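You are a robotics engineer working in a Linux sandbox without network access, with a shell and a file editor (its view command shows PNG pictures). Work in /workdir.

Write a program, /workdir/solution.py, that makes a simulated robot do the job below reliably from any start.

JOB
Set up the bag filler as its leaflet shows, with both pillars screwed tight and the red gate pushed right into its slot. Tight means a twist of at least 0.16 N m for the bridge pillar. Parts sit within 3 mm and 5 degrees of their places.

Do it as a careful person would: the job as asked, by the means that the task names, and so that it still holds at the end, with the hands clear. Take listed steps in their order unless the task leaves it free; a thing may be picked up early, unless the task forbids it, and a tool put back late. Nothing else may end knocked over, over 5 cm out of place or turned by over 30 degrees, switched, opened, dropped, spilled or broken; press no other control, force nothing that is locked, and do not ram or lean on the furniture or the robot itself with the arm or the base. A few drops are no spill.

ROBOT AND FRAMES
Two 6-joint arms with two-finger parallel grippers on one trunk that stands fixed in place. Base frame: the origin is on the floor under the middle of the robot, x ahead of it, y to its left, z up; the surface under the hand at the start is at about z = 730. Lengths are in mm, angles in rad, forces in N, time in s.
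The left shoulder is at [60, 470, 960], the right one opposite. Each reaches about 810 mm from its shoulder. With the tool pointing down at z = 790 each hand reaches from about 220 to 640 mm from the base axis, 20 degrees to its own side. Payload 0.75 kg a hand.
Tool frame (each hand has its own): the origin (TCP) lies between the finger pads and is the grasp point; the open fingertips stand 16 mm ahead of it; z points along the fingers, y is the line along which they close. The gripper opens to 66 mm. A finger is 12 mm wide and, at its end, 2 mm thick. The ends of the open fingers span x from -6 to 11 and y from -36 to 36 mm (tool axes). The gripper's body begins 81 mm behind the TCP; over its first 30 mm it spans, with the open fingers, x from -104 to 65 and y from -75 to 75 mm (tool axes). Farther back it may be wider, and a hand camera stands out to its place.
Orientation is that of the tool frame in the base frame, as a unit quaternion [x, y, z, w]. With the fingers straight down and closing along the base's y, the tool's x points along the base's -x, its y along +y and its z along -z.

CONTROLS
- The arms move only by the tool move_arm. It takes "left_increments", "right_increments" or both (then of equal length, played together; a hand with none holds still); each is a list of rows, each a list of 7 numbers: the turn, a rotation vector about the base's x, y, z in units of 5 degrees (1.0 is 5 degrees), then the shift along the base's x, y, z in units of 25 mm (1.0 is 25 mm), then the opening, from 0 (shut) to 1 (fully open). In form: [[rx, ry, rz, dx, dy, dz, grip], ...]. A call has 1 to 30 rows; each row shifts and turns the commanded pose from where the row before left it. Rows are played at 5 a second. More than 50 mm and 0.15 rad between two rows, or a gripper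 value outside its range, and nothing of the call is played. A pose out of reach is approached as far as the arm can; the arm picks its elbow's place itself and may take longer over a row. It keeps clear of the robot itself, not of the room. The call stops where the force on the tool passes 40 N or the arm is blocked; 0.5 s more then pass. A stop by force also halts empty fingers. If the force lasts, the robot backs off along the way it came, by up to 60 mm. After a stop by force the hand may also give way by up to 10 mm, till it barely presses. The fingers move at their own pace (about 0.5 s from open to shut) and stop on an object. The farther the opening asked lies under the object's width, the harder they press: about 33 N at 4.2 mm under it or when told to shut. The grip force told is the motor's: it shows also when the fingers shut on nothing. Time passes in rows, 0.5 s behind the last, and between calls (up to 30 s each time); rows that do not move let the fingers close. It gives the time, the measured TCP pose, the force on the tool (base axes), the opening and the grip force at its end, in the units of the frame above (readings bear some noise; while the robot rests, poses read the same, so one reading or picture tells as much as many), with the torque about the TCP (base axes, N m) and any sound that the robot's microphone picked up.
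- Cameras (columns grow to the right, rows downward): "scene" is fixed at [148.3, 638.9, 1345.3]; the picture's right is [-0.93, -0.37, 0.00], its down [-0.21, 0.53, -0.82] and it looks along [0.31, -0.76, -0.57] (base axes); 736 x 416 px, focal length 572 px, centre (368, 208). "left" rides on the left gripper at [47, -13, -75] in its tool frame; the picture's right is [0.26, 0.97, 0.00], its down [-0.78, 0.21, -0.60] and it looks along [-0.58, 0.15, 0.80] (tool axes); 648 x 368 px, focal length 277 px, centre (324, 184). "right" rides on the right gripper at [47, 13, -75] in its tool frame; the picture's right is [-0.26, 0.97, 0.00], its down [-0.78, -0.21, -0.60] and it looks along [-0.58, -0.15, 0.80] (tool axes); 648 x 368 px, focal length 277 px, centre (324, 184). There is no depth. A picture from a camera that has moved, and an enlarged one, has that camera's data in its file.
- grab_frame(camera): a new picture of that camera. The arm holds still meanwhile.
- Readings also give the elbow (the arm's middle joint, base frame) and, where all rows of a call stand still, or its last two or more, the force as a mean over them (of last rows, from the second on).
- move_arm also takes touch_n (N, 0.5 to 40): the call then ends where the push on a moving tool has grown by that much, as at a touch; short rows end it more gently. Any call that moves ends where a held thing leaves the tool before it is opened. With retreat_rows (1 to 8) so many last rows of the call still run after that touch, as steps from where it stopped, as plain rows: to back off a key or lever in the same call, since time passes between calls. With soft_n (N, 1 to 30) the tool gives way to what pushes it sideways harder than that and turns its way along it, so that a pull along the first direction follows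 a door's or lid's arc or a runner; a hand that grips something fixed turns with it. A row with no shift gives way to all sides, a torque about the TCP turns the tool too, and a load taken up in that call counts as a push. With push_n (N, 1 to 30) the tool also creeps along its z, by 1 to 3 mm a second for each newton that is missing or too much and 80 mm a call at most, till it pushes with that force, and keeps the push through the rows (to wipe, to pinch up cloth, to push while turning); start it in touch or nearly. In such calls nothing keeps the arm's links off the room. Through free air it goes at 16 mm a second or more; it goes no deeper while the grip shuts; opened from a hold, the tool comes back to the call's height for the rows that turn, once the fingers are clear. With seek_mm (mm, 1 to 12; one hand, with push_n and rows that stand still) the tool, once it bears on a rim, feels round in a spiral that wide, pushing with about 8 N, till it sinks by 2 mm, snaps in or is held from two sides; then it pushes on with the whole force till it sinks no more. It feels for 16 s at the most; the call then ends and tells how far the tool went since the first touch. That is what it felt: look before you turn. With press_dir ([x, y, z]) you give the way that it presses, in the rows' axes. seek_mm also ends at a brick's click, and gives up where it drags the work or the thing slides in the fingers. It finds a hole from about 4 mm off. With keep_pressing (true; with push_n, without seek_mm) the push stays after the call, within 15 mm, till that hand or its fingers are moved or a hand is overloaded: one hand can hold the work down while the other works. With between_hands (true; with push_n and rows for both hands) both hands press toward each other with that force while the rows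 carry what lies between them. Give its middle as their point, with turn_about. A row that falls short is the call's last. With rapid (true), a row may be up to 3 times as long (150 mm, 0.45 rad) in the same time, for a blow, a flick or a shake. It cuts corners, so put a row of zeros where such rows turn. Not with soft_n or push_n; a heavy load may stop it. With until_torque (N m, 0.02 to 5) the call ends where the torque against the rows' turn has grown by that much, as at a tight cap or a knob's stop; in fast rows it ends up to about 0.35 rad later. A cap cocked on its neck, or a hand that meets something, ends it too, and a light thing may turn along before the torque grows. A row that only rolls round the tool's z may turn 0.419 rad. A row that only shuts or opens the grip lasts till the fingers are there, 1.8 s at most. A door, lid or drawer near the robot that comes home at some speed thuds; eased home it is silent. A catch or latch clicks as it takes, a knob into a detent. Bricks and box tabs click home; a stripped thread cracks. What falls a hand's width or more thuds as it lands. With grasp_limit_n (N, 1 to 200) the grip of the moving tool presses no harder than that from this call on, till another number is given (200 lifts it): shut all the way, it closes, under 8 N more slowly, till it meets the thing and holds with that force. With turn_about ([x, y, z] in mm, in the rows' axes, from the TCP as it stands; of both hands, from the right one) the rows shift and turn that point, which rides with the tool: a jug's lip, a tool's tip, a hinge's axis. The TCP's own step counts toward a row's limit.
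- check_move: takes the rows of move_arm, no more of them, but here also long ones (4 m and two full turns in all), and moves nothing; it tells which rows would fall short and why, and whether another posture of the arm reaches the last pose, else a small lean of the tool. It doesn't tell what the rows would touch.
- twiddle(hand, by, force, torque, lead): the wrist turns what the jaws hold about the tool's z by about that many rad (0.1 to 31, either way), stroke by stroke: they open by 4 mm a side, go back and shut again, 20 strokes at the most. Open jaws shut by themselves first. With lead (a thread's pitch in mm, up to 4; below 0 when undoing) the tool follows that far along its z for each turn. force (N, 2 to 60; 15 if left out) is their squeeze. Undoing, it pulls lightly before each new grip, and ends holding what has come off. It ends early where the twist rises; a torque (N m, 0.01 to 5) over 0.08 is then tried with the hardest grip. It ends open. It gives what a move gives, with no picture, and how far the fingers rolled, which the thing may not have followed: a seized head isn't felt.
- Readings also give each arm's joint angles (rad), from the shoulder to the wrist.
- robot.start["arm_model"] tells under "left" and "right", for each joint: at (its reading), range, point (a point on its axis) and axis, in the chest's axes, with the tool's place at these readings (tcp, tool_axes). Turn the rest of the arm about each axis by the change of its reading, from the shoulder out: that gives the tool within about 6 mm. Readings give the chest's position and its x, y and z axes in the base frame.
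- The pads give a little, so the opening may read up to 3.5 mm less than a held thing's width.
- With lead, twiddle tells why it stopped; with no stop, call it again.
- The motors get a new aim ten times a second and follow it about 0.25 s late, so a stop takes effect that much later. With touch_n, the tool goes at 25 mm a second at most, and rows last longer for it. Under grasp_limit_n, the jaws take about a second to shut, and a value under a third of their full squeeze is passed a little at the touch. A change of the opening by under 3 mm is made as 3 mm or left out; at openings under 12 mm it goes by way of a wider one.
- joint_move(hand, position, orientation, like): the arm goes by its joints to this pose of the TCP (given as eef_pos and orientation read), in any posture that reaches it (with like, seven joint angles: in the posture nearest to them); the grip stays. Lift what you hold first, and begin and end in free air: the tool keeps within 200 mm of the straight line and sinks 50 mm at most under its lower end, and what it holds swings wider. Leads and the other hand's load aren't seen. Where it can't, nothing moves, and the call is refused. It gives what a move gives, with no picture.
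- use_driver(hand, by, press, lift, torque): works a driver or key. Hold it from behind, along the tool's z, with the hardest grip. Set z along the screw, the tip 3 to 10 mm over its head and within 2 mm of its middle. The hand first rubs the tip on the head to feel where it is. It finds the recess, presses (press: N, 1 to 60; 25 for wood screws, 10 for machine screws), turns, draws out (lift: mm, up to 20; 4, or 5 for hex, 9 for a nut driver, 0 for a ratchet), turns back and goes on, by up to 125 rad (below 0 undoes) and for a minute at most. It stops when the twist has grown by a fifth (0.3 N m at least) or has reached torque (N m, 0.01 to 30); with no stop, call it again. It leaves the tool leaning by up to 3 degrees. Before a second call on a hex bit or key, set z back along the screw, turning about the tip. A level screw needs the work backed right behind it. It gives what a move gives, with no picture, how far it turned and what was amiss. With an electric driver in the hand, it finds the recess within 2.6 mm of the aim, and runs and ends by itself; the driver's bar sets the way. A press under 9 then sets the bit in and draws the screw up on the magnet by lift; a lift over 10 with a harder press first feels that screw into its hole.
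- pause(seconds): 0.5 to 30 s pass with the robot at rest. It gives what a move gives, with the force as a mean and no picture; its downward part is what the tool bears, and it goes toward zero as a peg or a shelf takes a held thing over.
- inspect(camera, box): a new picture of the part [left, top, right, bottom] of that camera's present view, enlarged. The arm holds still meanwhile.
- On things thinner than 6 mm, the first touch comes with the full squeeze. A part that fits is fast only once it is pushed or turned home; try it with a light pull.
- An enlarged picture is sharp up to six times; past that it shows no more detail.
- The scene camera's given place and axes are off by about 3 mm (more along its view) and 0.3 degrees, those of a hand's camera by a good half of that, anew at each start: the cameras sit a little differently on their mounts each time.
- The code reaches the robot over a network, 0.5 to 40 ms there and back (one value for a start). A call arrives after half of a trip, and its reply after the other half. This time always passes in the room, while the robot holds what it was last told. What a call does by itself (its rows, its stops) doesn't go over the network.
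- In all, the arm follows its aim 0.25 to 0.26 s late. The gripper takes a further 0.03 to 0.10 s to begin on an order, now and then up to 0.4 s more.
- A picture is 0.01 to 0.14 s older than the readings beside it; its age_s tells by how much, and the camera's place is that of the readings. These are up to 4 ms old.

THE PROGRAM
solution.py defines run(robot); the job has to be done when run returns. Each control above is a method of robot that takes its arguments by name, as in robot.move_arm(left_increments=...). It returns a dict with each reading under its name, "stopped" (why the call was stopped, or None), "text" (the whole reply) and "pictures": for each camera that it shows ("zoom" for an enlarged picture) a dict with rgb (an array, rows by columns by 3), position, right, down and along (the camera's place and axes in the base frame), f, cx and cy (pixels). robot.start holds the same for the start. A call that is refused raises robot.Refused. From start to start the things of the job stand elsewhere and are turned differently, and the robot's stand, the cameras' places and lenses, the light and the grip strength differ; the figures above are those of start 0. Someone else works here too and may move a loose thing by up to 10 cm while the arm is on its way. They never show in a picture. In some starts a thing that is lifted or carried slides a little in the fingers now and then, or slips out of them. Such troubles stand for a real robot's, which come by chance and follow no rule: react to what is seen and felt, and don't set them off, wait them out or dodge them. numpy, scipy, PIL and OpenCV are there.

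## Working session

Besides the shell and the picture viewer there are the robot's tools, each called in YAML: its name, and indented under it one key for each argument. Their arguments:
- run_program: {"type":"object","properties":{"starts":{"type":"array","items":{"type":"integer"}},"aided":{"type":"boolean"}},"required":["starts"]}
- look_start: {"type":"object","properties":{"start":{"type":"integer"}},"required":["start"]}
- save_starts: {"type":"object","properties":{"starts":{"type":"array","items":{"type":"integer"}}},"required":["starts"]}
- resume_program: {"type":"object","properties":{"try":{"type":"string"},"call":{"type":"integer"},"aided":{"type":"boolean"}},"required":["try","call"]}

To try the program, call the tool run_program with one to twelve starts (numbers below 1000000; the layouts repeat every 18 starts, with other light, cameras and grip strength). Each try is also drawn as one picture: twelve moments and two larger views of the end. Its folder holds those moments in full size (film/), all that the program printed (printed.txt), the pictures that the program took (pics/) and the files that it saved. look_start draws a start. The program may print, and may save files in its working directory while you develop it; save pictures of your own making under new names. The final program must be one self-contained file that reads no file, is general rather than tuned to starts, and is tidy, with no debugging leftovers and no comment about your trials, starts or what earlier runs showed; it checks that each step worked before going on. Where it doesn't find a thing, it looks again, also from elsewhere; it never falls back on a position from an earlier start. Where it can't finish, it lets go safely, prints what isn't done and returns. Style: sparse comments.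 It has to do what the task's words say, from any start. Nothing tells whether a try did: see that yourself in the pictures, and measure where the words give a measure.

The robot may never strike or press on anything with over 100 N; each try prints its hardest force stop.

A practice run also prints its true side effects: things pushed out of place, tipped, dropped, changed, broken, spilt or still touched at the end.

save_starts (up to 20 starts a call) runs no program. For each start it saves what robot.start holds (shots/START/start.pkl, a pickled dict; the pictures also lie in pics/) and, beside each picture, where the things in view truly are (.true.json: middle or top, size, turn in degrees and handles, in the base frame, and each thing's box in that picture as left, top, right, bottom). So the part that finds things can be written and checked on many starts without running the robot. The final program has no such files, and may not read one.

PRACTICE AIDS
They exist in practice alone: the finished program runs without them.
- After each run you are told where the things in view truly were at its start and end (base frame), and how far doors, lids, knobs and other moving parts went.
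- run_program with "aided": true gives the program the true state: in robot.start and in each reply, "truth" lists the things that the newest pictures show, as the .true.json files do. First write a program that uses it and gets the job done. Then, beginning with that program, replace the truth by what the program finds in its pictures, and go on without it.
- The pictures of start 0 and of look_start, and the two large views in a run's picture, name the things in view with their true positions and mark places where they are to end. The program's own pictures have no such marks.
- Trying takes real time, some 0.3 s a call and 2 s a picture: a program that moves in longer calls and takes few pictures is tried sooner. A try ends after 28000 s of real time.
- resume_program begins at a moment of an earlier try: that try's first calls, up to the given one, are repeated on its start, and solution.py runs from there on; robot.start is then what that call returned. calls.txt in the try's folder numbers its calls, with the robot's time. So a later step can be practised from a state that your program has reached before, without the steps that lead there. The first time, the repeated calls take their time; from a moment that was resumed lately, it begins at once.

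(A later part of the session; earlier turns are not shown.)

```bash
cd /workdir && cat job.py | sed -n 1,420p
```

```text
from plan import *
from contextlib import suppress

BASE_ON_BOARD = pose((60, 0, 0))
HOLDERS = dict(pillar=[(100, 155, 0), (100, 215, 0)], hopper=[(90, -190, 8)], gate=[(-44, 228, 12)])
# Each part's place on the base, how deep it goes into what takes it, and from what height it may be let go.
SEATS = dict(cup=((0, 0, BASE_TOP), 7, 3.5), bridge=((0, 0, 82), 17, 3.5), hopper=((0, 0, 108), 12, 3.5), cover=((0, 0, 171), 7, 3))
NOSE, HANDLE, MOUTH, SLOT_DEPTH = np.array([36.4, 0, 0]), np.array(GRIPS["gate"][0].point), np.array([-23.0, 0, 21]), 41.0
LIP, SPAN = grid((-31, -20, 20.7), (-26, 20, 20.7), 4), grid((-11, -56, 31), (11, 56, 31), 5)
LANDING, DIP, ENTRY = -7.0, .15, (-2, -1.3, -.6, .1, .8, 1.6, 2.6, 4, 5.5, 7, 9, 11, 13, 15)
PITCH, THREAD = 1.25, 5.4
SEATED, TIGHT = .13, .28
OFFSETS = [(0, 0), (0, 0), (.7, 0), (-.7, 0), (0, .7), (0, -.7)]
COARSE, FINE = (14, 9, 6, 4, 2.5), (6, 4, 2.5)
SURVEY = ([(-130, 190), (0, 190), (-110, 60), (-110, -60), (-130, -190), (0, -190)]
          + [(x, y) for y in (-260, -130, 0, 130, 260) for x in (-190, -60, 70)])


class Job:
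    def __init__(self, robot):
        self.robot = robot
        self.arms = [Arm(robot, side) for side in ("left", "right")]
        self.board, self.base, self.cup, self.bridge, self.gate, self.hopper, self.cover, *self.pillars = (
            Thing(name, SHAPES[name]) for name in ("board", "base", "cup", "bridge", "gate", "hopper", "cover", "pillar", "pillar"))
        self.parts = [self.bridge, self.cover, self.gate, self.hopper, self.cup, *self.pillars]
        self.mounted, self.walls, self.stages = {}, [], []
        self.busy, self.blind, self.hold_seen = self.arms[0], 0, False

    @property
    def parked(self):
        return self.arms[self.busy is self.arms[0]]

    def things(self, but=None):
        return [t for t in [self.board, self.base, *self.parts] if t.T is not None and t is not but]

    def obstacles(self, but=None):
        return self.things(but) + self.walls

    def loose(self):
        return [part for part in self.parts if part not in self.mounted and part is not self.busy.held]

    def lose(self, part, why):
        part.last, part.T = part.T, None
        self.mounted.pop(part, None)
        return Trouble("the %s %s" % (part.name, why))

    def home(self, arm):
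        """Out of the other hand's way, with the camera on the board."""
        return pose((300, arm.sign * 410, 1010), aim(-arm.sign * 1.3, .45))

    def check(self, arm, reply):
        if reply["stopped"]:
            raise Trouble("the %s arm was stopped: %s" % (arm.side, reply["stopped"]))

    def travel(self, arm, goal):
        if self.busy is not arm:
            self.travel(self.busy, self.home(self.busy))
        self.busy = arm
        route, leg = plan_route(arm, goal, self.obstacles(arm.held)), 6 if arm.held else 30
        for k in range(0, len(route), leg):
            qs = route[k:k + leg]
            self.check(arm, arm.run(qs))
            if arm.slipped:
                raise Trouble("the %s slipped" % arm.held.name)
            if np.linalg.norm(gap(arm.told, arm.forward(qs[-1]))[:3]) > 25:
                raise Trouble("the %s arm is held back" % arm.side)
        if arm.calls > 12:
            with suppress(self.robot.Refused):
                arm.sync()

    def wake(self):
        for arm in self.arms:
            arm.go(raised(arm.pose, max(1000 - arm.pose[2, 3], 0)))
            arm.go(self.home(arm), 30)
            arm.sync()

    # Seeing

    def board_views(self):
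        if self.board.T is None:
            pic = Picture(self.robot.start["pictures"]["scene"])
            yield pic, pic.told
        self.travel(self.busy, self.home(self.busy))
        pic = Picture(self.robot.grab_frame(camera="scene")["pictures"]["scene"])
        yield pic, pic.told
        for x, y in ((400, 120), (400, -120), (320, 200), (320, -200), (460, 250), (460, -250)):
            arm = self.arms[int(y < 0)]
            self.travel(arm, in_reach(arm, pose((x, y, 1010), aim(-arm.sign * .4, 0))))
            pic = arm.picture()
            yield pic, arm.pose @ arm.mount

    def find_board(self):
        for pic, told in self.board_views():
            best = .6, None
            for T in likely_places([(pic, told)], self.base, BOARD_TOP, [], 2):
                base = Thing("base", self.base.shape, T)
                fit_thing([(pic, told)], base, [], (8, 8, .1, 1e-3, 1e-3, .08))
                pair = [base, Thing("board", self.board.shape, base.T @ inv(BASE_ON_BOARD))]
                cam, _, share, count = fit_camera([pic], told, pair, pair, (12, 9) + FINE, (15, .04))
                if share > best[0] and count > 150:
                    turn = rot(EZ * gap(told, cam)[5])
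                    at = told[:3, 3] + turn @ (base.T[:3, 3] - cam[:3, 3])
                    best = share, flat(at[0], at[1], BOARD_TOP, yaw_of(turn @ base.T[:3, :3]))
            if best[1] is not None:
                self.move_base(best[1])
                self.board.T, self.blind = best[1] @ inv(BASE_ON_BOARD), 0
                table = Thing("table", [Box(None, (-900, -900, -90), (900, 900, -9))], self.board.T)
                leaflet = Thing("leaflet", [Box(None, (0, -600, -50), (300, 600, 320))], self.board.T @ pose((168, 0, 0), rot(EY * .42)))
                self.walls = [table, leaflet]
                return
        raise Trouble("the board was not found")

    def move_base(self, T):
        self.base.T = T
        for part, seat in self.mounted.items():
            part.T = T @ seat

    def look(self, arm, shaken=False):
        """Takes a picture, and learns from it where the hand, its load and the base are."""
        pic = arm.picture()
        if arm.held:
            arm.held.T = arm.pose @ arm.hold
            if arm.slipped or arm.held is not self.gate or self.gate_depth() < 27:
                self.see_hold(arm, pic)
        things, guess = self.things(), arm.pose @ arm.mount
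        anchors = [self.board] if shaken else [self.board, self.base, *self.mounted]
        for wide in (len(arm.sights) < 2, True):
            cam = slide_to_fit(pic, guess, anchors, things, 40 if not arm.sights else 16) if wide else guess
            cam, H, share, count = fit_camera([pic], cam, anchors, things, COARSE if wide else FINE,
                                              (15, .05) if wide else (4, .015), guess)
            if share > .55 and count > 20:
                true, M = cam @ inv(arm.mount), np.eye(6)
                M[:3, 3:] = np.cross(np.eye(3), cam[:3, 3] - true[:3, 3]).T
                arm.learn(true, M.T @ H @ M)
                self.blind = 0
                break
        else:
            self.blind += share < .4 and count > 60 * share
        if self.blind > 2:
            raise Trouble("the board is not where it was")
        view = pic, arm.pose @ arm.mount
        if arm.held:
            arm.held.T = arm.pose @ arm.hold
        self.follow_base(view)
        return view

    def follow_base(self, view):
        """The base slides easily. A large shift has to fit clearly better than a small one."""
        before = best = self.base.T
        riders, needed = [part for part in self.mounted if part not in self.pillars], .55
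        for mm in (.5, 4, 9):
            share, count = fit_thing([view], self.base, self.things(), (mm, mm, 1e-3, 1e-6, 1e-6, mm / 100), riders=riders)
            if share > needed and count >= 30:
                best = self.base.T
            self.move_base(before)
            needed = max(needed, share + .15, .65)
            if share > .7 or count <= 60 * share:
                break
        self.move_base(best)

    def side_views(self, part):
        """An enlarged view of a part through the parked hand's camera, if that shows it."""
        arm, hand = self.parked, self.busy
        if arm.grip < 1 or not arm.sights or arm.nearness(arm.q, arm.epoch).max() < 2.9:
            arm.set_grip(FULL_OPEN)
            self.look(arm)
        cam = arm.pose @ arm.mount
        at = apply(inv(cam), (part.T[:3, 3] + self.base.T[:3, 3] + EZ * 100) / 2)
        half = np.array([120, 68]) * arm.lens.f / at[2]
        corners = arm.lens.project(at) + [-half, half]
        if (corners < 0).any() or (corners > arm.lens.size).any():
            return []
        pic = arm.picture(corners.astype(int).ravel().tolist())
        mask_fingers(pic, inv(hand.pose) @ cam, hand.width)
        cam, _, share, count = fit_camera([pic], cam, [self.base, *self.mounted], self.things(), COARSE, (2, .006))
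        return [(pic, cam)] * int(share > .5 and count > 40)

    def see_hold(self, arm, pic):
        """Finds how the held part lies in the fingers; it may have slid or swung down between them."""
        if arm.width > EMPTY:
            others = [Thing(t.name, t.shape, inv(arm.pose) @ t.T) for t in self.mounted]
            down, fits, views = -arm.pose[2, :3], [(0, arm.hold)], [(pic, arm.mount)]
            guesses = [(0, 0, 1), (0, 0, 3), (9, 0, 2), (18, 0, 2), (27, 0, 2)]
            if arm.held is self.gate:
                views += [(side, inv(arm.pose) @ cam) for side, cam in self.side_views(self.gate)]
                guesses[3:] = [(0, swing, 3) for swing in (-.28, .28, .55, .8)]
            skew = .03 if arm.gripped < 10 else .004
            for slid, swing, wide in guesses:
                part = Thing(arm.held.name, arm.held.shape, pose(PAD + down * slid, rot(arm.hold[:3, 1] * swing)) @ pose(-PAD) @ arm.hold)
                share, count = fit_thing(views, part, others, (2 * wide, .5, 2 * wide, skew, .04 * wide, skew), apply(inv(arm.hold), PAD))
                doubt = 20 * (slid < 20) if arm.slipped else 15 * bool(slid or swing) + 3 * (wide > 1)
                fits.append((count * (2 - 1 / max(share, .1)) * (count > 27) - doubt, part.T))
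            score, hold = max(fits, key=lambda fit: fit[0])
            if score > 0 or not arm.slipped:
                arm.hold, arm.gripped, self.hold_seen = hold, arm.width, score > 0
                arm.held.T = arm.pose @ hold
                return
        part, arm.held = arm.held, None
        part.T = arm.pose @ arm.hold
        raise self.lose(part, "has left the hand")

    def blueness(self, views, P):
        """How blue the pictures are at these points of the bridge, or nan if they don't show them."""
        P, blue = apply(self.bridge.T, P + EZ * .5), []
        for pic, cam in views:
            uv = pic.project(apply(inv(cam), P))
            seen = (uv > 3).all(1) & (uv < pic.size - 4).all(1) & (pic.sample(pic.blocked, uv[None])[0] == 0)
            for thing in self.things():
                for solid in thing.shape:
                    seen &= ~solid.hides(apply(inv(thing.T), P), apply(inv(thing.T), cam[:3, 3]), -.1)
            rgb = pic.sample(pic.soft, uv[None])[0][seen]
            blue += list(rgb @ TINTS[BLUE] / (rgb.mean(1) + 20))
        return np.median(blue) if len(blue) > 12 else np.nan

    def lip_misplaced(self, views):
        """Whether the bridge's lip is on the other side than it was taken to be."""
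        sides = np.array([self.blueness(views, LIP * [side, 1, 1]) for side in (1, -1)])
        here, there = np.nan_to_num(np.clip(sides / np.maximum(self.blueness(views, SPAN), .15), 0, 1), nan=.5)
        return there > here + .25

    def fit_standing(self, views, part, mm):
        lean = .03 if part is self.bridge else 1e-4
        for again in (False, True):
            found = fit_thing(views, part, self.things(), (mm, mm, min(mm, 3), lean, lean, mm / 70), (0, 0, LEVELS[part.name]))
            if again or part is not self.bridge or not self.lip_misplaced(views):
                return found
            part.T = part.T @ flat(0, 0, 0, np.pi)

    def spot(self, views, part):
        """Searches the pictures for a part that stands somewhere on or by the board."""
        others, best = self.things(), (.55, None)
        guesses = [self.board.T @ pose(p) for p in HOLDERS.get(part.name, [])] + [part.last] * (part.last is not None)
        if part is self.gate and self.bridge in self.mounted:
            guesses += [self.gate_at(depth) for depth in (10, 20, 30, 40)]
        for T in guesses + likely_places(views, part, BOARD_TOP, others, 4):
            part.T = T
            share, count = self.fit_standing(views, part, 6)
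            clear = clearance(apply(part.T, [(0, 0, LEVELS[part.name])]), others[1:]) > 5
            if (clear or part is self.gate and self.gate_depth() > 4) and count > 25 and share > best[0]:
                best = share, part.T
        part.T = best[1]

    def survey(self):
        """Looks over the board, from more and more places, till every part is found."""
        missing = [part for part in self.parts if part.T is None]
        places, views = [apply(self.board.T, (x, y, 250)) for x, y in SURVEY], []
        if len(missing) == 1 and missing[0].last is not None:
            places.sort(key=lambda at: np.linalg.norm((at - missing[0].last[:3, 3])[:2]))
        for at in places if missing else []:
            arm = self.arms[int(at[1] < 0)]
            self.travel(arm, in_reach(arm, pose(at, aim(-arm.sign * .25, 0))))
            views.append(self.look(arm))
            if len(views) % 3 == 0 and len(views) > len(missing) / 2:
                for part in missing:
                    self.spot(views, part)
                missing = [part for part in missing if part.T is None]
                if not missing:
                    break
        if missing:
            raise Trouble("not found: " + ", ".join(part.name for part in missing))

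    def watch(self, arm, part, mm):
        """Looks at a standing part again and takes in where it is now."""
        view, before = self.look(arm), part.T
        share, count = self.fit_standing([view], part, mm)
        if share < .5 or count < 15:
            part.T = before
            raise self.lose(part, "is no longer where it was")
        moved = gap(part.T, before)
        if np.linalg.norm(moved[:3]) > 9 or np.linalg.norm(moved[3:]) > .15:
            raise Trouble("the %s has moved" % part.name)
        return view

    def notice_moves(self, view):
        for part in self.loose():
            if len(outline(*view, part, self.things())["uv"]) > 30:
                seen = Thing(part.name, part.shape, part.T)
                share, _ = fit_thing([view], seen, self.things(part), (3, 3, 1, .01, .01, .03))
                if share < .3:
                    raise self.lose(part, "is no longer where it was")

    def sits(self, part, seat):
        at = inv(self.base.T @ seat) @ part.T
        turn = np.arccos(min(at[2, 2], 1)) if part.round else np.linalg.norm(rotvec(at[:3, :3]))
        return np.linalg.norm(at[:3, 3]) < 2.5 and turn < .07

    def confirm(self, arm, part, seat):
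        """Checks by eye that a part sits at its place."""
        view, best = self.look(arm), (.5, part.T, False)
        for start, mm in ((self.base.T @ seat, 2), (part.T, 2), (part.T, 6)):
            part.T = start
            share, count = fit_thing([view], part, self.things(), np.repeat([mm, mm / 100], 3), (0, 0, LEVELS[part.name]))
            if share > best[0] and count > 15:
                best = share + .05, part.T, True
        _, part.T, seen = best
        if not seen:
            raise self.lose(part, "is not seen at its place")
        if not self.sits(part, seat):
            raise Trouble("the %s does not sit at its place" % part.name)

    # Carrying

    def vantage(self, arm, T, back=110):
        """A free pose behind T from which the hand's camera shows what is at T."""
        for up in range(0, 200, 20):
            goal = in_reach(arm, raised(T @ pose(-EZ * back), up))
            if clearance(apply(goal, hand_points(66)), self.obstacles()) > 22:
                break
        return goal

    def grasp(self, part, stages):
        self.stages = stages
        _, arm, grip, tool, part.T, _ = stages[0]
        self.travel(arm, self.vantage(arm, part.T @ tool))
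        self.notice_moves(self.watch(arm, part, 6))
        arm.set_grip(grip.opening)
        self.travel(arm, raised(part.T @ tool, LIFT))
        self.watch(arm, part, 3)
        arm.settle(raised(part.T @ tool, LIFT), PAD, 2, .02, 8)
        self.check(arm, arm.go(part.T @ tool, 8))
        self.watch(arm, part, 1)
        arm.settle(part.T @ tool, PAD, .8, tall=2)
        arm.set_grip(0, grasp_limit_n=200)
        if not max(grip.width - 5, EMPTY) < arm.width < grip.width + 4:
            raise Trouble("the fingers missed the %s" % part.name)
        # The fingers centre the part and turn it square.
        off = gap(inv(arm.pose) @ part.T @ tool @ pose(PAD), pose(PAD)) * [1, 0, 1, 0, 1, 0]
        arm.held, arm.hold, arm.gripped = part, nudge(pose(PAD), off) @ inv(tool @ pose(PAD)), arm.width

    def lift(self, arm):
        """Lifts what has been grasped, and puts it back if it slides in the fingers."""
        part, origin, hold = arm.held, arm.held.T, arm.hold
        self.check(arm, arm.go(raised(arm.pose, LIFT - 8), 6))
        self.look(arm)
        if np.linalg.norm(apply(inv(arm.hold), PAD) - apply(inv(hold), PAD)) > 8:
            risen = part.T[2, 3] - origin[2, 3]
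            if risen > 12:
                self.set_down(arm, origin)
            else:
                self.check(arm, arm.go(raised(arm.pose, -risen), 4))
                self.release(arm)
                part.T = origin
            raise Trouble("the %s slid in the fingers" % part.name)

    def lower(self, arm, at, end, free_till, point, step=2.5):
        """Goes down along at(height) toward end till the hand is held back, steering a point while it is free."""
        reached, lag = -arm.miss(at(0), point)[2], 0.0
        for _ in range(int((reached - end) / step * 1.5) + 4):
            if reached <= end or lag > 4.2:
                break
            dq = arm.joints_for(at(reached - step)) - arm.joints_for(at(reached))
            if reached > free_till:
                dq += .5 * arm.trim(arm.miss(at(reached), point), point)
            self.check(arm, arm.step(dq, learn=False))
            before, reached = reached, -arm.miss(at(0), point)[2]
            lag = .8 * lag + step - (before - reached)
        return reached

    def put(self, arm, seat, depth, enough):
        """Lowers the held part to a pose in the base's frame, of which the last depth is a close fit."""
        def at(height):
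            return pose((*offset, height)) @ self.base.T @ seat @ inv(arm.hold)

        def foot():
            return apply(arm.hold, (0, 0, 0))

        offset = 0, 0
        self.travel(arm, at(max(depth + 22, LIFT - 10)))
        self.look(arm)
        for offset in OFFSETS:
            self.check(arm, arm.go(at(depth + 14), 6))
            arm.settle(at(depth + 14), foot(), 1.5, .012, 5)
            self.lower(arm, at, depth + 8, 0, foot())
            self.look(arm)
            self.lower(arm, at, -6, depth + .5, foot())
            self.look(arm)
            if -arm.miss(at(0), foot())[2] < enough:
                return
            arm.relax()
        raise Trouble("the %s does not go in" % arm.held.name)

    def release(self, arm):
        arm.relax()
        part, arm.held = arm.held, None
        part.T = arm.pose @ arm.hold
        if part is self.gate and self.gate_depth() > 4:
            part.T = self.gate_at(min(self.gate_depth(), SLOT_DEPTH))
        arm.set_grip(self.stages[0].grip.opening)
        self.check(arm, arm.go(in_reach(arm, raised(arm.pose, LIFT - 5), REACH + 6), 8))

    def set_down(self, arm, T):
        part = arm.held
        self.put(arm, inv(self.base.T) @ T, 12 * (part.name in ("hopper", "pillar")), 3.5)
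        self.release(arm)
        part.T = T
        self.watch(arm, part, 4)

    def set_aside(self, arm):
        """Stands the held part on the nearest free spot that the hand can get to."""
        part, things = arm.held, self.obstacles(arm.held)
        for spot in sorted(free_spots(part, self.board, things), key=lambda T: np.linalg.norm(T[:2, 3] - part.T[:2, 3])):
            T = best_turn(arm, spot, part, self.stages[0].grip, inv(arm.hold), things, 8)[1]
            if T is not None:
                return self.set_down(arm, T)
        self.set_down(arm, self.stages[0].pick)

    def bring(self, part, seat):
        """Gets a part into a hand that can take it to its seat; gives that arm."""
        if self.busy.held and strain(self.busy, self.stages[0].place @ inv(self.busy.hold)) > strain(
                self.busy, self.stages[0].place @ self.stages[0].tool) + 2:
            self.set_aside(self.busy)
        for last_leg in (False, True):
            if not self.busy.held:
                end, things = self.base.T @ seat, self.obstacles(part)
                direct = last_leg and plan_stage(self.arms, part, part.T, end, things, 24)
                stages = [direct] if direct else plan_move(self.arms, part, end, self.board, things)[1]
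                if not stages:
                    break
                self.grasp(part, stages)
                self.lift(self.busy)
```

```bash
cd /workdir && cat job.py | sed -n 420,710p
```

```text
                self.lift(self.busy)
            if len(self.stages) == 1:
                return self.busy
            self.set_down(self.busy, self.stages[0].place)
        raise Trouble("no arm can carry the %s to its place" % part.name)

    # The leaflet's steps

    def prepare(self):
        self.find_board()
        self.survey()

    def mount(self, part, place, depth, enough):
        if not self.sits(part, pose(place)):
            arm = self.bring(part, pose(place))
            seat = flat(*place, yaw_of(inv(self.base.T) @ self.stages[0].place) if part.round else 0)
            self.put(arm, seat, depth, enough)
            self.release(arm)
            self.confirm(arm, part, seat)
        self.mounted[part] = inv(self.base.T) @ part.T

    def gate_depth(self):
        """How far the gate is in the slot, judged by its handle, or -inf if it is elsewhere."""
        x, y, z = apply(inv(self.gate_at(0)) @ self.gate.T, HANDLE) - HANDLE
        return x if self.bridge in self.mounted and abs(y) < 16 and -14 < z < 16 and -12 < x < 50 else -np.inf

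    def gate_at(self, depth):
        return self.bridge.T @ pose(MOUTH - NOSE + EX * depth)

    def gate_hand(self, arm, depth, lift=0.0):
        """The hand's pose along the gate's way in. The nose comes down on the lip; the corner away from the arm
        goes in first and is led against its wall, which brings the other corner in line."""
        side = np.interp(depth, (-2, 1.6, 2.6, 6), (3.7, -5, -5, 0)) * arm.sign
        yaw = np.interp(depth, (3.4, 5, 8, 12, 15), (.135, .11, .07, .035, .015)) * arm.sign
        roll = np.interp(depth, (-2, 1.6, 12), (.012, -.007, 0)) * arm.sign
        dip = np.interp(depth, (LANDING, -5, 2, 8, 15), (DIP, .12, .09, .055, .025))
        gate = self.bridge.T @ pose(MOUTH + [depth, side, lift], rot(EZ * yaw) @ rot(EY * dip) @ rot(EX * roll)) @ pose(-NOSE)
        # The hand keeps its pitch; the gate pivots in the fingers, which holds the nose down.
        return gate @ inv(arm.hold) @ pose(PAD, rot(arm.hold[:3, 1] * (DIP - dip))) @ pose(-PAD)

    def enter_slot(self, arm):
        def above(lift):
            return self.gate_hand(arm, LANDING - lift / 4, lift)

        self.travel(arm, self.gate_hand(arm, -20, 28))
        self.look(arm)
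        self.check(arm, arm.go(above(13), 5))
        arm.set_grip(0, grasp_limit_n=17)
        self.look(arm)
        if not self.hold_seen:
            raise Trouble("the gate is not seen in the hand")
        arm.settle(above(13), apply(arm.hold, NOSE), 1.2, .012, 4)
        self.lower(arm, above, 1.2, 0, apply(arm.hold, NOSE), 2)
        depth = LANDING
        for _ in range(8):
            A, B = (self.gate_hand(arm, d) for d in (min(depth, ENTRY[0] - 1.7), min(depth + 1.7, ENTRY[0])))
            self.check(arm, arm.lead(A, B, self.bridge.T, PAD, (0, .5, .6, .4, 0)))
            depth = max(depth, min(depth + 1.7, ENTRY[0]) - arm.miss(B, PAD)[:3] @ self.bridge.T[:3, 0])
            if depth > ENTRY[0] - .3:
                break
        for a, b in zip(ENTRY, ENTRY[1:]):
            steer = 0, .35 * (a > 5), .6, .3, 0
            self.check(arm, arm.lead(self.gate_hand(arm, a), self.gate_hand(arm, b), self.bridge.T, PAD, steer))
        self.look(self.parked, shaken=True)
        self.look(arm)
        astray = np.abs(apply(inv(self.gate_at(0)) @ self.gate.T, NOSE)[1:]).max() > 7
        if self.gate_depth() < 7 or astray and self.hold_seen:
            self.draw_out(arm)
            raise Trouble("the gate does not go into its slot")

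    def draw_out(self, arm):
        depth = max(self.gate_depth(), 0)
        for _ in range(int(depth / 3) + 12):
            if depth < -13:
                break
            miss = arm.miss(self.gate_at(depth) @ inv(arm.hold), PAD)
            back = pose(-self.bridge.T[:3, 0] * 4 + EZ * np.clip(miss[2] + 2, -2, 2)) @ arm.pose
            self.check(arm, arm.step(arm.joints_for(back) - arm.q, learn=False))
            depth -= arm.miss(self.gate_at(depth) @ inv(arm.hold), PAD)[:3] @ self.bridge.T[:3, 0]
        self.gate.T = arm.pose @ arm.hold

    def push_gate(self, arm):
        """Pushes the gate in till it stops. Where it binds, the hand eases off and lines up again, a little higher or lower."""
        def at(depth):
            return raised(self.gate_at(depth), rise) @ inv(arm.hold)

        def reached():
            self.gate.T = arm.pose @ arm.hold
            return apply(inv(self.gate_at(0)) @ self.gate.T, HANDLE)[0] - HANDLE[0]

        for rise in (0, -1, .7, -2):
            lag = 0.0
            for k in range(28):
                depth = reached()
                if lag > 4.5 or depth > SLOT_DEPTH + 1.5:
                    break
                miss = arm.miss(at(depth), PAD)
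                step = 0 if k < 3 and (rise or abs(miss[1]) > 3.5) else 2.5
                may_rise = rise and k < 3 and miss[2] > 1.5
                self.check(arm, arm.lead(at(depth), at(depth + step), self.bridge.T, PAD, (0, .5, .6, .5, .3), may_rise))
                lag = max(.8 * lag + step - (reached() - depth), 0)
            arm.relax()
            self.look(self.parked, shaken=True)
            self.look(arm)
            if reached() > SLOT_DEPTH - 1.7:
                break

    def slide_gate(self):
        seat = self.mounted[self.bridge] @ pose(MOUTH - NOSE + EX * SLOT_DEPTH)
        if not self.sits(self.gate, seat):
            if self.gate_depth() > 3 and not self.busy.held:
                stage = plan_stage(self.arms, self.gate, self.gate.T, self.base.T @ seat, self.obstacles(self.gate), 24)
                if not stage:
                    raise Trouble("no arm reaches the gate")
                self.grasp(self.gate, [stage])
            else:
                self.enter_slot(self.bring(self.gate, seat @ pose(HANDLE, rot(EY * DIP * 1.3)) @ pose(-HANDLE)))
            arm = self.busy
            self.push_gate(arm)
            self.release(arm)
            self.confirm(arm, self.gate, seat)
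        self.mounted[self.gate] = inv(self.base.T) @ self.gate.T

    def set_pillar(self, y):
        place = 0, y, BASE_TOP + THREAD
        on_stud = [p for p in self.pillars if p in self.mounted and abs(self.mounted[p][1, 3] - y) < 9]
        if not on_stud:
            at_hand = [p for p in self.pillars if p is self.busy.held or self.sits(p, pose(place))]
            on_stud = at_hand or sorted((p for p in self.pillars if p not in self.mounted), key=lambda p: plan_move(
                self.arms, p, self.base.T @ pose(place), self.board, self.obstacles(p))[0])
            self.mount(on_stud[0], place, STUD_TOP - BASE_TOP - THREAD, 2)
        self.screw(on_stud[0], pose((0, y, BASE_TOP)))

    def screw(self, pillar, stud):
        arm, tool, heading, sweep = plan_strokes(self.arms, self.base.T @ stud, self.obstacles(pillar))

        def hand(turned, press=0.0):
            return self.base.T @ stud @ flat(0, 0, self.mounted[pillar][2, 3] - BASE_TOP - press, heading - turned) @ tool

        def swing(a, b, press=0.0):
            angles = np.linspace(a, b, int(abs(b - a) / .11) + 2)[1:]
            qs = [arm.joints_for(hand(angle, press)) for angle in angles]
            self.check(arm, arm.play(arm.trace(qs, arm.joints_for(hand(a, press)) if press else None)))

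        self.travel(arm, raised(hand(sweep), LIFT))
        arm.set_grip(40)
        self.look(arm)
        arm.settle(raised(hand(sweep), LIFT), PAD, 2, .02, 8)
        self.check(arm, arm.go(hand(sweep), 8))
        self.look(arm)
        swing(sweep, sweep / 2)
        self.look(arm)
        turned, wanted, whole_thread = 0.0, TIGHT, THREAD / PITCH * 2 * np.pi
        while True:
            swing(sweep if turned else sweep / 2, 0)
            height = self.pillar_height(arm, pillar, stud)
            arm.settle(hand(0), PAD, 1, .02, 5)
            if height < .3 or turned > whole_thread:
                twist = self.tighten(arm, hand, wanted, min(sweep, .75))
                if twist >= wanted:
                    break
                wanted = max(wanted - .02 * (twist > SEATED), TIGHT - .06)
                arm.go(hand(0))
                arm.settle(hand(0), PAD, 1, .02, 5)
            if turned > 1.7 * whole_thread:
                raise Trouble("the pillar does not come tight")
            # A light grip slips on a seated pillar instead of dragging the base round.
            arm.set_grip(0, grasp_limit_n=12)
            if arm.width < 18:
                raise self.lose(pillar, "is no longer on its stud")
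            swing(0, sweep, 3)
            arm.relax()
            arm.set_grip(40)
            turned += sweep
        self.check(arm, arm.go(raised(arm.pose, LIFT - 5), 8))
        if self.pillar_height(arm, pillar, stud) > 1.5:
            raise Trouble("the pillar is not screwed right down")
        self.mounted[pillar] = stud

    def pillar_height(self, arm, pillar, stud):
        """How far a pillar still stands over the base."""
        view, height = self.look(arm, shaken=True), self.mounted[pillar][2, 3] - BASE_TOP
        seen = Thing("pillar", pillar.shape, self.base.T @ stud @ pose(EZ * height))
        share, _ = fit_thing([view], seen, self.things(pillar), (.5, .5, 2, .005, .005, .005), (0, 0, 60))
        if share > .5:
            height = float(np.clip(seen.T[2, 3] - BOARD_TOP - BASE_TOP, 0, THREAD + 1))
        self.mounted[pillar] = stud @ pose(EZ * height)
        return height

    def twist(self, arm):
        return -arm.moment @ arm.pose[:3, 2]

    def tighten(self, arm, hand, wanted, most):
        """Turns on in small steps with the full grip; gives the twist that the pillar stood."""
        arm.set_grip(0, grasp_limit_n=200)
        twists, best, turned, last = [0.0], 0.0, 0.0, arm.joints_for(hand(0))
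        while best < wanted and turned < most:
            turned += .045 if len(twists) > 1 and twists[-1] < SEATED else .015
            q = arm.joints_for(hand(turned, min(len(twists), 3)))
            self.check(arm, arm.step(q - last, learn=False))
            twists.append(self.twist(arm))
            best, last = max(best, np.mean(twists[-2:])), q
        arm.relax()
        arm.set_grip(40)
        return best

    # Getting over troubles

    def back_off(self, arm):
        """Takes the hand, with what it still holds, out of whatever it is in."""
        arm.relax()
        if arm.held and arm.width > EMPTY:
            arm.held.T = arm.pose @ arm.hold
            if arm.held is self.gate and -6 < self.gate_depth() < 14:
                self.draw_out(arm)
            if arm.held is self.gate and self.gate_depth() > 4:
                return self.release(arm)
        elif arm.grip == 0:
            arm.set_grip(arm.width + 16)
            if arm.held:
                part, arm.held = arm.held, None
                part.T = arm.pose @ arm.hold
                self.lose(part, "has left the hand")
        arm.go(in_reach(arm, raised(arm.pose, np.clip(1020 - arm.pose[2, 3], 0, LIFT - 10))), 7)

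    def recover(self, afresh):
        arm = self.busy
        self.back_off(arm)
        if self.board.T is None:
            return
        if self.blind > 1:
            for part in self.loose():
                part.T = None
            self.find_board()
        if arm.held:
            self.look(arm, shaken=True)
            if afresh:
                self.set_aside(arm)
        self.survey()

    def attempt(self, step, *args, tries=9):
        for k in range(tries):
            try:
                if k:
                    self.recover(afresh=k % 3 == 0)
                return step(*args)
            except (Trouble, self.robot.Refused) as trouble:
                last = trouble
        raise Trouble(last)

    def finish(self):
        if self.busy.held:
            self.set_aside(self.busy)
        self.travel(self.busy, self.home(self.busy))

    def let_go(self, arm):
        """Lowers what is still held till it rests on something, and opens."""
        if arm.held:
            here = arm.pose
            self.lower(arm, lambda height: raised(here, BOARD_TOP + height - here[2, 3]), 10, np.inf, PAD)
            self.release(arm)

    def give_up(self):
        for action in (lambda: self.back_off(self.busy), self.finish, self.finish, lambda: self.let_go(self.busy), self.finish):
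            with suppress(Trouble, self.robot.Refused):
                action()

    def steps(self):
        return [("finding the parts", self.prepare),
                ("the right pillar", self.set_pillar, -STUD_Y),
                ("the left pillar", self.set_pillar, STUD_Y),
                ("the cup", self.mount, self.cup, *SEATS["cup"]),
                ("the bridge", self.mount, self.bridge, *SEATS["bridge"]),
                ("the gate", self.slide_gate),
                ("the hopper", self.mount, self.hopper, *SEATS["hopper"]),
                ("the cover", self.mount, self.cover, *SEATS["cover"]),
                ("clearing the hands", self.finish)]


def run(robot):
    job = Job(robot)
    steps = job.steps()
    try:
        job.attempt(job.wake)
        while steps:
            job.attempt(*steps[0][1:])
            steps.pop(0)
        print("The bag filler is set up.")
    except Trouble as trouble:
        print("Not done: %s (%s)." % (", ".join(step[0] for step in steps[:-1] or steps), trouble))
        job.give_up()
```

run_program:
  starts: [21,22,23,24,25,26,27,28,29,30,31,33]
  aided: true

```text
start 21: the program ran to its end; ended at 731 s after 529 calls; force stops 0; side effects: none; picture: runs/057_start21/film.png
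truly, at the start (base frame, mm): catch cup middle [370.0, 153.0, 758.0], turned -90.0 degrees; hopper bridge middle [320.0, 0.0, 760.0], turned -90.0 degrees; slide gate middle [356.0, 228.0, 763.0], turned -90.0 degrees; button hopper middle [490.0, -190.0, 782.0], turned -90.0 degrees; hopper cover middle [350.0, -190.0, 754.0], turned -90.0 degrees; bridge pillar middle [500.0, 215.0, 788.0], turned -90.0 degrees; bridge pillar middle [500.0, 155.0, 788.0], turned -90.0 degrees; filler board middle [400.0, 0.0, 744.0], turned -90.0 degrees; filler base middle [460.0, 0.0, 753.0], turned -90.0 degrees; bag filler leaflet middle [696.0, 85.0, 863.0], turned -85.0 degrees
truly, at the end (base frame, mm): catch cup middle [461.0, -1.0, 774.0], turned -111.0 degrees; hopper bridge middle [456.0, 0.0, 840.0], turned -90.0 degrees; slide gate middle [442.0, 0.0, 854.0], turned -90.0 degrees; button hopper middle [462.0, 1.0, 882.0], turned -55.0 degrees; hopper cover middle [462.0, 1.0, 925.0], turned -42.0 degrees; bridge pillar middle [461.0, 68.0, 805.0], turned -94.0 degrees; bridge pillar middle [461.0, -68.0, 805.0], turned -128.0 degrees
The bag filler is set up.

start 22: the program ran to its end; ended at 816 s after 659 calls; force stops 0; side effects: none; picture: runs/057_start22/film.png
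truly, at the start (base frame, mm): catch cup middle [420.0, 153.0, 758.0], turned -90.0 degrees; hopper bridge middle [370.0, 0.0, 760.0], turned -90.0 degrees; slide gate middle [406.0, 228.0, 763.0], turned -90.0 degrees; button hopper middle [540.0, -190.0, 782.0], turned -90.0 degrees; hopper cover middle [379.0, -180.0, 754.0], turned 103.0 degrees; bridge pillar middle [550.0, 215.0, 788.0], turned -90.0 degrees; bridge pillar middle [550.0, 155.0, 788.0], turned -90.0 degrees; filler board middle [450.0, 0.0, 744.0], turned -90.0 degrees; filler base middle [510.0, 0.0, 753.0], turned -90.0 degrees
truly, at the end (base frame, mm): catch cup middle [508.0, -1.0, 774.0], turned -122.0 degrees; hopper bridge middle [504.0, 0.0, 840.0], turned -90.0 degrees; slide gate middle [490.0, -1.0, 854.0], turned -90.0 degrees; button hopper middle [509.0, 0.0, 882.0], turned -56.0 degrees; hopper cover middle [378.0, -180.0, 754.0], turned 103.0 degrees; bridge pillar middle [508.0, 68.0, 805.0], turned -120.0 degrees; bridge pillar middle [508.0, -68.0, 805.0], turned -161.0 degrees
Not done: the cover (no arm can carry the cover to its place).

start 23: the program ran to its end; ended at 911 s after 752 calls; force stops 0; side effects: none; picture: runs/057_start23/film.png
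truly, at the start (base frame, mm): catch cup middle [420.0, 103.0, 758.0], turned -90.0 degrees; hopper bridge middle [370.0, -50.0, 760.0], turned -90.0 degrees; slide gate middle [405.0, 178.0, 763.0], turned -90.0 degrees; button hopper middle [540.0, -240.0, 782.0], turned -90.0 degrees; hopper cover middle [330.0, -206.0, 754.0], turned -163.0 degrees; bridge pillar middle [550.0, 165.0, 788.0], turned -90.0 degrees; bridge pillar middle [550.0, 105.0, 788.0], turned -90.0 degrees; filler board middle [450.0, -50.0, 744.0], turned -90.0 degrees; filler base middle [510.0, -50.0, 753.0], turned -90.0 degrees
truly, at the end (base frame, mm): catch cup middle [509.0, -48.0, 774.0], turned -136.0 degrees; hopper bridge middle [505.0, -48.0, 840.0], turned -90.0 degrees; slide gate middle [491.0, -48.0, 854.0], turned -90.0 degrees; button hopper middle [511.0, -49.0, 882.0], turned -55.0 degrees; hopper cover middle [511.0, -48.0, 925.0], turned -90.0 degrees; bridge pillar middle [510.0, -117.0, 805.0], turned -127.0 degrees; bridge pillar middle [510.0, 19.0, 805.0], turned -101.0 degrees
The bag filler is set up.

start 24: the program ran to its end; ended at 866 s after 698 calls; force stops 0; side effects: none; picture: runs/057_start24/film.png
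truly, at the start (base frame, mm): catch cup middle [478.0, 44.0, 758.0], turned -121.0 degrees; hopper bridge middle [370.0, -100.0, 760.0], turned -90.0 degrees; slide gate middle [405.0, 128.0, 763.0], turned -90.0 degrees; button hopper middle [540.0, -290.0, 782.0], turned -90.0 degrees; hopper cover middle [400.0, -273.0, 754.0], turned 113.0 degrees; bridge pillar middle [550.0, 115.0, 788.0], turned -90.0 degrees; bridge pillar middle [550.0, 55.0, 788.0], turned -90.0 degrees; filler board middle [450.0, -100.0, 744.0], turned -90.0 degrees; filler base middle [510.0, -100.0, 753.0], turned -90.0 degrees; bag filler leaflet middle [751.0, -40.0, 863.0], turned -93.0 degrees
truly, at the end (base frame, mm): catch cup middle [512.0, -98.0, 774.0], turned -159.0 degrees; hopper bridge middle [507.0, -98.0, 840.0], turned -90.0 degrees; slide gate middle [492.0, -98.0, 854.0], turned -90.0 degrees; button hopper middle [512.0, -98.0, 882.0], turned -57.0 degrees; hopper cover middle [513.0, -98.0, 925.0], turned 77.0 degrees; bridge pillar middle [511.0, -167.0, 805.0], turned -142.0 degrees; bridge pillar middle [511.0, -31.0, 805.0], turned -93.0 degrees; filler board middle [451.0, -99.0, 744.0], turned -90.0 degrees
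The bag filler is set up.

start 25: the program ran to its end; ended at 718 s after 548 calls; force stops 0; side effects: none; picture: runs/057_start25/film.png
truly, at the start (base frame, mm): catch cup middle [422.0, -5.0, 758.0], turned -90.0 degrees; hopper bridge middle [320.0, -150.0, 760.0], turned -90.0 degrees; slide gate middle [356.0, 78.0, 763.0], turned -90.0 degrees; button hopper middle [490.0, -340.0, 782.0], turned -90.0 degrees; hopper cover middle [337.0, -355.0, 754.0], turned -49.0 degrees; bridge pillar middle [500.0, 65.0, 788.0], turned -90.0 degrees; bridge pillar middle [500.0, 5.0, 788.0], turned -90.0 degrees; filler base middle [460.0, -150.0, 753.0], turned -90.0 degrees; filler board middle [400.0, -150.0, 744.0], turned -90.0 degrees; bag filler leaflet middle [700.0, -56.0, 863.0], turned -96.0 degrees
truly, at the end (base frame, mm): catch cup middle [461.0, -149.0, 774.0], turned -132.0 degrees; hopper bridge middle [456.0, -149.0, 840.0], turned -90.0 degrees; slide gate middle [442.0, -149.0, 854.0], turned -90.0 degrees; button hopper middle [461.0, -149.0, 882.0], turned -71.0 degrees; hopper cover middle [462.0, -149.0, 925.0], turned -24.0 degrees; bridge pillar middle [461.0, -81.0, 805.0], turned -116.0 degrees; bridge pillar middle [460.0, -217.0, 805.0], turned -133.0 degrees; filler board middle [401.0, -149.0, 744.0], turned -90.0 degrees; filler base middle [460.0, -149.0, 753.0], turned -90.0 degrees
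The bag filler is set up.

start 26: the program ran to its end; ended at 1168 s after 1134 calls; force stops 0; side effects: none; picture: runs/057_start26/film.png
truly, at the start (base frame, mm): catch cup middle [420.0, 103.0, 758.0], turned -90.0 degrees; hopper bridge middle [370.0, -50.0, 760.0], turned -90.0 degrees; slide gate middle [406.0, 178.0, 763.0], turned -90.0 degrees; button hopper middle [540.0, -240.0, 782.0], turned -90.0 degrees; hopper cover middle [345.0, -231.0, 754.0], turned -151.0 degrees; bridge pillar middle [550.0, 165.0, 788.0], turned -90.0 degrees; bridge pillar middle [550.0, 105.0, 788.0], turned -90.0 degrees; filler board middle [450.0, -50.0, 744.0], turned -90.0 degrees; filler base middle [510.0, -50.0, 753.0], turned -90.0 degrees
truly, at the end (base frame, mm): catch cup middle [512.0, -49.0, 774.0], turned -127.0 degrees; hopper bridge middle [507.0, -49.0, 840.0], turned -90.0 degrees; slide gate middle [493.0, -49.0, 854.0], turned -90.0 degrees; button hopper middle [513.0, -50.0, 882.0], turned -58.0 degrees; hopper cover middle [512.0, -50.0, 925.0], turned -79.0 degrees; bridge pillar middle [512.0, -118.0, 805.0], turned -143.0 degrees; bridge pillar middle [512.0, 18.0, 805.0], turned -111.0 degrees
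The bag filler is set up.

start 27: the program ran to its end; ended at 887 s after 687 calls; force stops 0; side effects: none; picture: runs/057_start27/film.png
truly, at the start (base frame, mm): catch cup middle [370.0, 53.0, 758.0], turned -90.0 degrees; hopper bridge middle [320.0, -100.0, 760.0], turned -90.0 degrees; slide gate middle [356.0, 128.0, 763.0], turned -90.0 degrees; button hopper middle [490.0, -290.0, 782.0], turned -90.0 degrees; hopper cover middle [364.0, -270.0, 754.0], turned 94.0 degrees; bridge pillar middle [500.0, 115.0, 788.0], turned -90.0 degrees; bridge pillar middle [500.0, 55.0, 788.0], turned -90.0 degrees; filler base middle [460.0, -100.0, 753.0], turned -90.0 degrees; filler board middle [400.0, -100.0, 744.0], turned -90.0 degrees; bag filler leaflet middle [687.0, -124.0, 863.0], turned -89.0 degrees
truly, at the end (base frame, mm): catch cup middle [461.0, -99.0, 774.0], turned -130.0 degrees; hopper bridge middle [456.0, -99.0, 840.0], turned -89.0 degrees; slide gate middle [441.0, -99.0, 854.0], turned -90.0 degrees; button hopper middle [461.0, -99.0, 882.0], turned -77.0 degrees; hopper cover middle [460.0, -99.0, 925.0], turned 107.0 degrees; bridge pillar middle [459.0, -32.0, 805.0], turned -101.0 degrees; bridge pillar middle [461.0, -168.0, 805.0], turned -164.0 degrees; filler board middle [401.0, -100.0, 744.0], turned -90.0 degrees; filler base middle [460.0, -100.0, 753.0], turned -89.0 degrees
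The bag filler is set up.

start 28: the program ran to its end; ended at 951 s after 777 calls; force stops 0; side effects: none; picture: runs/057_start28/film.png
truly, at the start (base frame, mm): catch cup middle [436.0, 97.0, 758.0], turned -54.0 degrees; hopper bridge middle [355.0, -45.0, 758.0], turned 47.0 degrees; slide gate middle [405.0, 178.0, 763.0], turned -90.0 degrees; button hopper middle [540.0, -240.0, 782.0], turned -90.0 degrees; hopper cover middle [357.0, -187.0, 754.0], turned 0.0 degrees; bridge pillar middle [550.0, 165.0, 788.0], turned -90.0 degrees; bridge pillar middle [550.0, 105.0, 788.0], turned -90.0 degrees; filler board middle [450.0, -50.0, 744.0], turned -90.0 degrees; filler base middle [510.0, -50.0, 753.0], turned -90.0 degrees
truly, at the end (base frame, mm): catch cup middle [511.0, -50.0, 774.0], turned -103.0 degrees; hopper bridge middle [507.0, -50.0, 840.0], turned -90.0 degrees; slide gate middle [493.0, -49.0, 854.0], turned -90.0 degrees; button hopper middle [512.0, -49.0, 882.0], turned -88.0 degrees; hopper cover middle [513.0, -49.0, 925.0], turned 48.0 degrees; bridge pillar middle [511.0, -118.0, 805.0], turned -126.0 degrees; bridge pillar middle [511.0, 18.0, 805.0], turned -101.0 degrees
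The bag filler is set up.

start 29: the program ran to its end; ended at 898 s after 746 calls; force stops 0; side effects: none; picture: runs/057_start29/film.png
truly, at the start (base frame, mm): catch cup middle [400.0, 45.0, 758.0], turned -56.0 degrees; hopper bridge middle [320.0, -100.0, 760.0], turned -90.0 degrees; slide gate middle [356.0, 128.0, 763.0], turned -90.0 degrees; button hopper middle [490.0, -290.0, 782.0], turned -90.0 degrees; hopper cover middle [376.0, -280.0, 754.0], turned 176.0 degrees; bridge pillar middle [500.0, 115.0, 788.0], turned -90.0 degrees; bridge pillar middle [500.0, 55.0, 788.0], turned -90.0 degrees; filler board middle [400.0, -100.0, 744.0], turned -90.0 degrees; filler base middle [460.0, -100.0, 753.0], turned -90.0 degrees
truly, at the end (base frame, mm): catch cup middle [460.0, -97.0, 774.0], turned -101.0 degrees; hopper bridge middle [455.0, -98.0, 840.0], turned -90.0 degrees; slide gate middle [441.0, -98.0, 854.0], turned -90.0 degrees; button hopper middle [460.0, -97.0, 882.0], turned -100.0 degrees; hopper cover middle [460.0, -97.0, 925.0], turned 164.0 degrees; bridge pillar middle [460.0, -30.0, 805.0], turned -97.0 degrees; bridge pillar middle [460.0, -166.0, 805.0], turned -53.0 degrees; filler board middle [401.0, -99.0, 744.0], turned -90.0 degrees; filler base middle [460.0, -98.0, 753.0], turned -90.0 degrees
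The bag filler is set up.

start 30: the program ran to its end; ended at 771 s after 573 calls; force stops 0; side effects: none; picture: runs/057_start30/film.png
truly, at the start (base frame, mm): catch cup middle [415.0, 139.0, 758.0], turned 178.0 degrees; hopper bridge middle [309.0, 14.0, 760.0], turned 95.0 degrees; slide gate middle [356.0, 228.0, 763.0], turned -90.0 degrees; button hopper middle [490.0, -190.0, 782.0], turned -90.0 degrees; hopper cover middle [313.0, -189.0, 754.0], turned 116.0 degrees; bridge pillar middle [500.0, 215.0, 788.0], turned -90.0 degrees; bridge pillar middle [500.0, 155.0, 788.0], turned -90.0 degrees; filler board middle [400.0, 0.0, 744.0], turned -90.0 degrees; filler base middle [460.0, 0.0, 753.0], turned -90.0 degrees
truly, at the end (base frame, mm): catch cup middle [460.0, -1.0, 774.0], turned 155.0 degrees; hopper bridge middle [454.0, 0.0, 840.0], turned -92.0 degrees; slide gate middle [440.0, 0.0, 854.0], turned -92.0 degrees; button hopper middle [460.0, 0.0, 882.0], turned -89.0 degrees; hopper cover middle [460.0, -1.0, 925.0], turned 66.0 degrees; bridge pillar middle [461.0, 67.0, 805.0], turned -105.0 degrees; bridge pillar middle [457.0, -69.0, 805.0], turned -48.0 degrees
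The bag filler is set up.

start 31: the program ran to its end; ended at 805 s after 629 calls; force stops 0; side effects: none; picture: runs/057_start31/film.png
truly, at the start (base frame, mm): catch cup middle [370.0, 53.0, 758.0], turned -90.0 degrees; hopper bridge middle [320.0, -100.0, 760.0], turned -90.0 degrees; slide gate middle [356.0, 128.0, 763.0], turned -90.0 degrees; button hopper middle [490.0, -290.0, 782.0], turned -90.0 degrees; hopper cover middle [337.0, -270.0, 754.0], turned 85.0 degrees; bridge pillar middle [500.0, 115.0, 788.0], turned -90.0 degrees; bridge pillar middle [500.0, 55.0, 788.0], turned -90.0 degrees; filler board middle [400.0, -100.0, 744.0], turned -90.0 degrees; filler base middle [460.0, -100.0, 753.0], turned -90.0 degrees
truly, at the end (base frame, mm): catch cup middle [462.0, -98.0, 774.0], turned -132.0 degrees; hopper bridge middle [456.0, -98.0, 840.0], turned -90.0 degrees; slide gate middle [442.0, -98.0, 854.0], turned -90.0 degrees; button hopper middle [462.0, -98.0, 882.0], turned -49.0 degrees; hopper cover middle [462.0, -98.0, 925.0], turned 131.0 degrees; bridge pillar middle [461.0, -31.0, 805.0], turned -94.0 degrees; bridge pillar middle [461.0, -167.0, 805.0], turned -114.0 degrees; filler board middle [401.0, -99.0, 744.0], turned -90.0 degrees; filler base middle [461.0, -99.0, 753.0], turned -90.0 degrees
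The bag filler is set up.

start 33: the program ran to its end; ended at 904 s after 735 calls; force stops 0; side effects: none; picture: runs/057_start33/film.png
truly, at the start (base frame, mm): catch cup middle [413.0, -93.0, 758.0], turned -105.0 degrees; hopper bridge middle [325.0, -22.0, 758.0], turned 87.0 degrees; slide gate middle [406.0, 128.0, 763.0], turned -90.0 degrees; button hopper middle [540.0, -290.0, 782.0], turned -90.0 degrees; hopper cover middle [333.0, -304.0, 754.0], turned 166.0 degrees; bridge pillar middle [550.0, 115.0, 788.0], turned -90.0 degrees; bridge pillar middle [550.0, 55.0, 788.0], turned -90.0 degrees; filler board middle [450.0, -100.0, 744.0], turned -90.0 degrees; filler base middle [510.0, -100.0, 753.0], turned -90.0 degrees; bag filler leaflet middle [752.0, -209.0, 863.0], turned -88.0 degrees
truly, at the end (base frame, mm): catch cup middle [511.0, -99.0, 774.0], turned -108.0 degrees; hopper bridge middle [506.0, -99.0, 840.0], turned -90.0 degrees; slide gate middle [492.0, -99.0, 854.0], turned -90.0 degrees; button hopper middle [512.0, -99.0, 882.0], turned -47.0 degrees; hopper cover middle [512.0, -98.0, 925.0], turned -134.0 degrees; bridge pillar middle [511.0, -167.0, 805.0], turned -117.0 degrees; bridge pillar middle [511.0, -31.0, 805.0], turned -100.0 degrees; filler board middle [451.0, -100.0, 744.0], turned -90.0 degrees
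The bag filler is set up.
```

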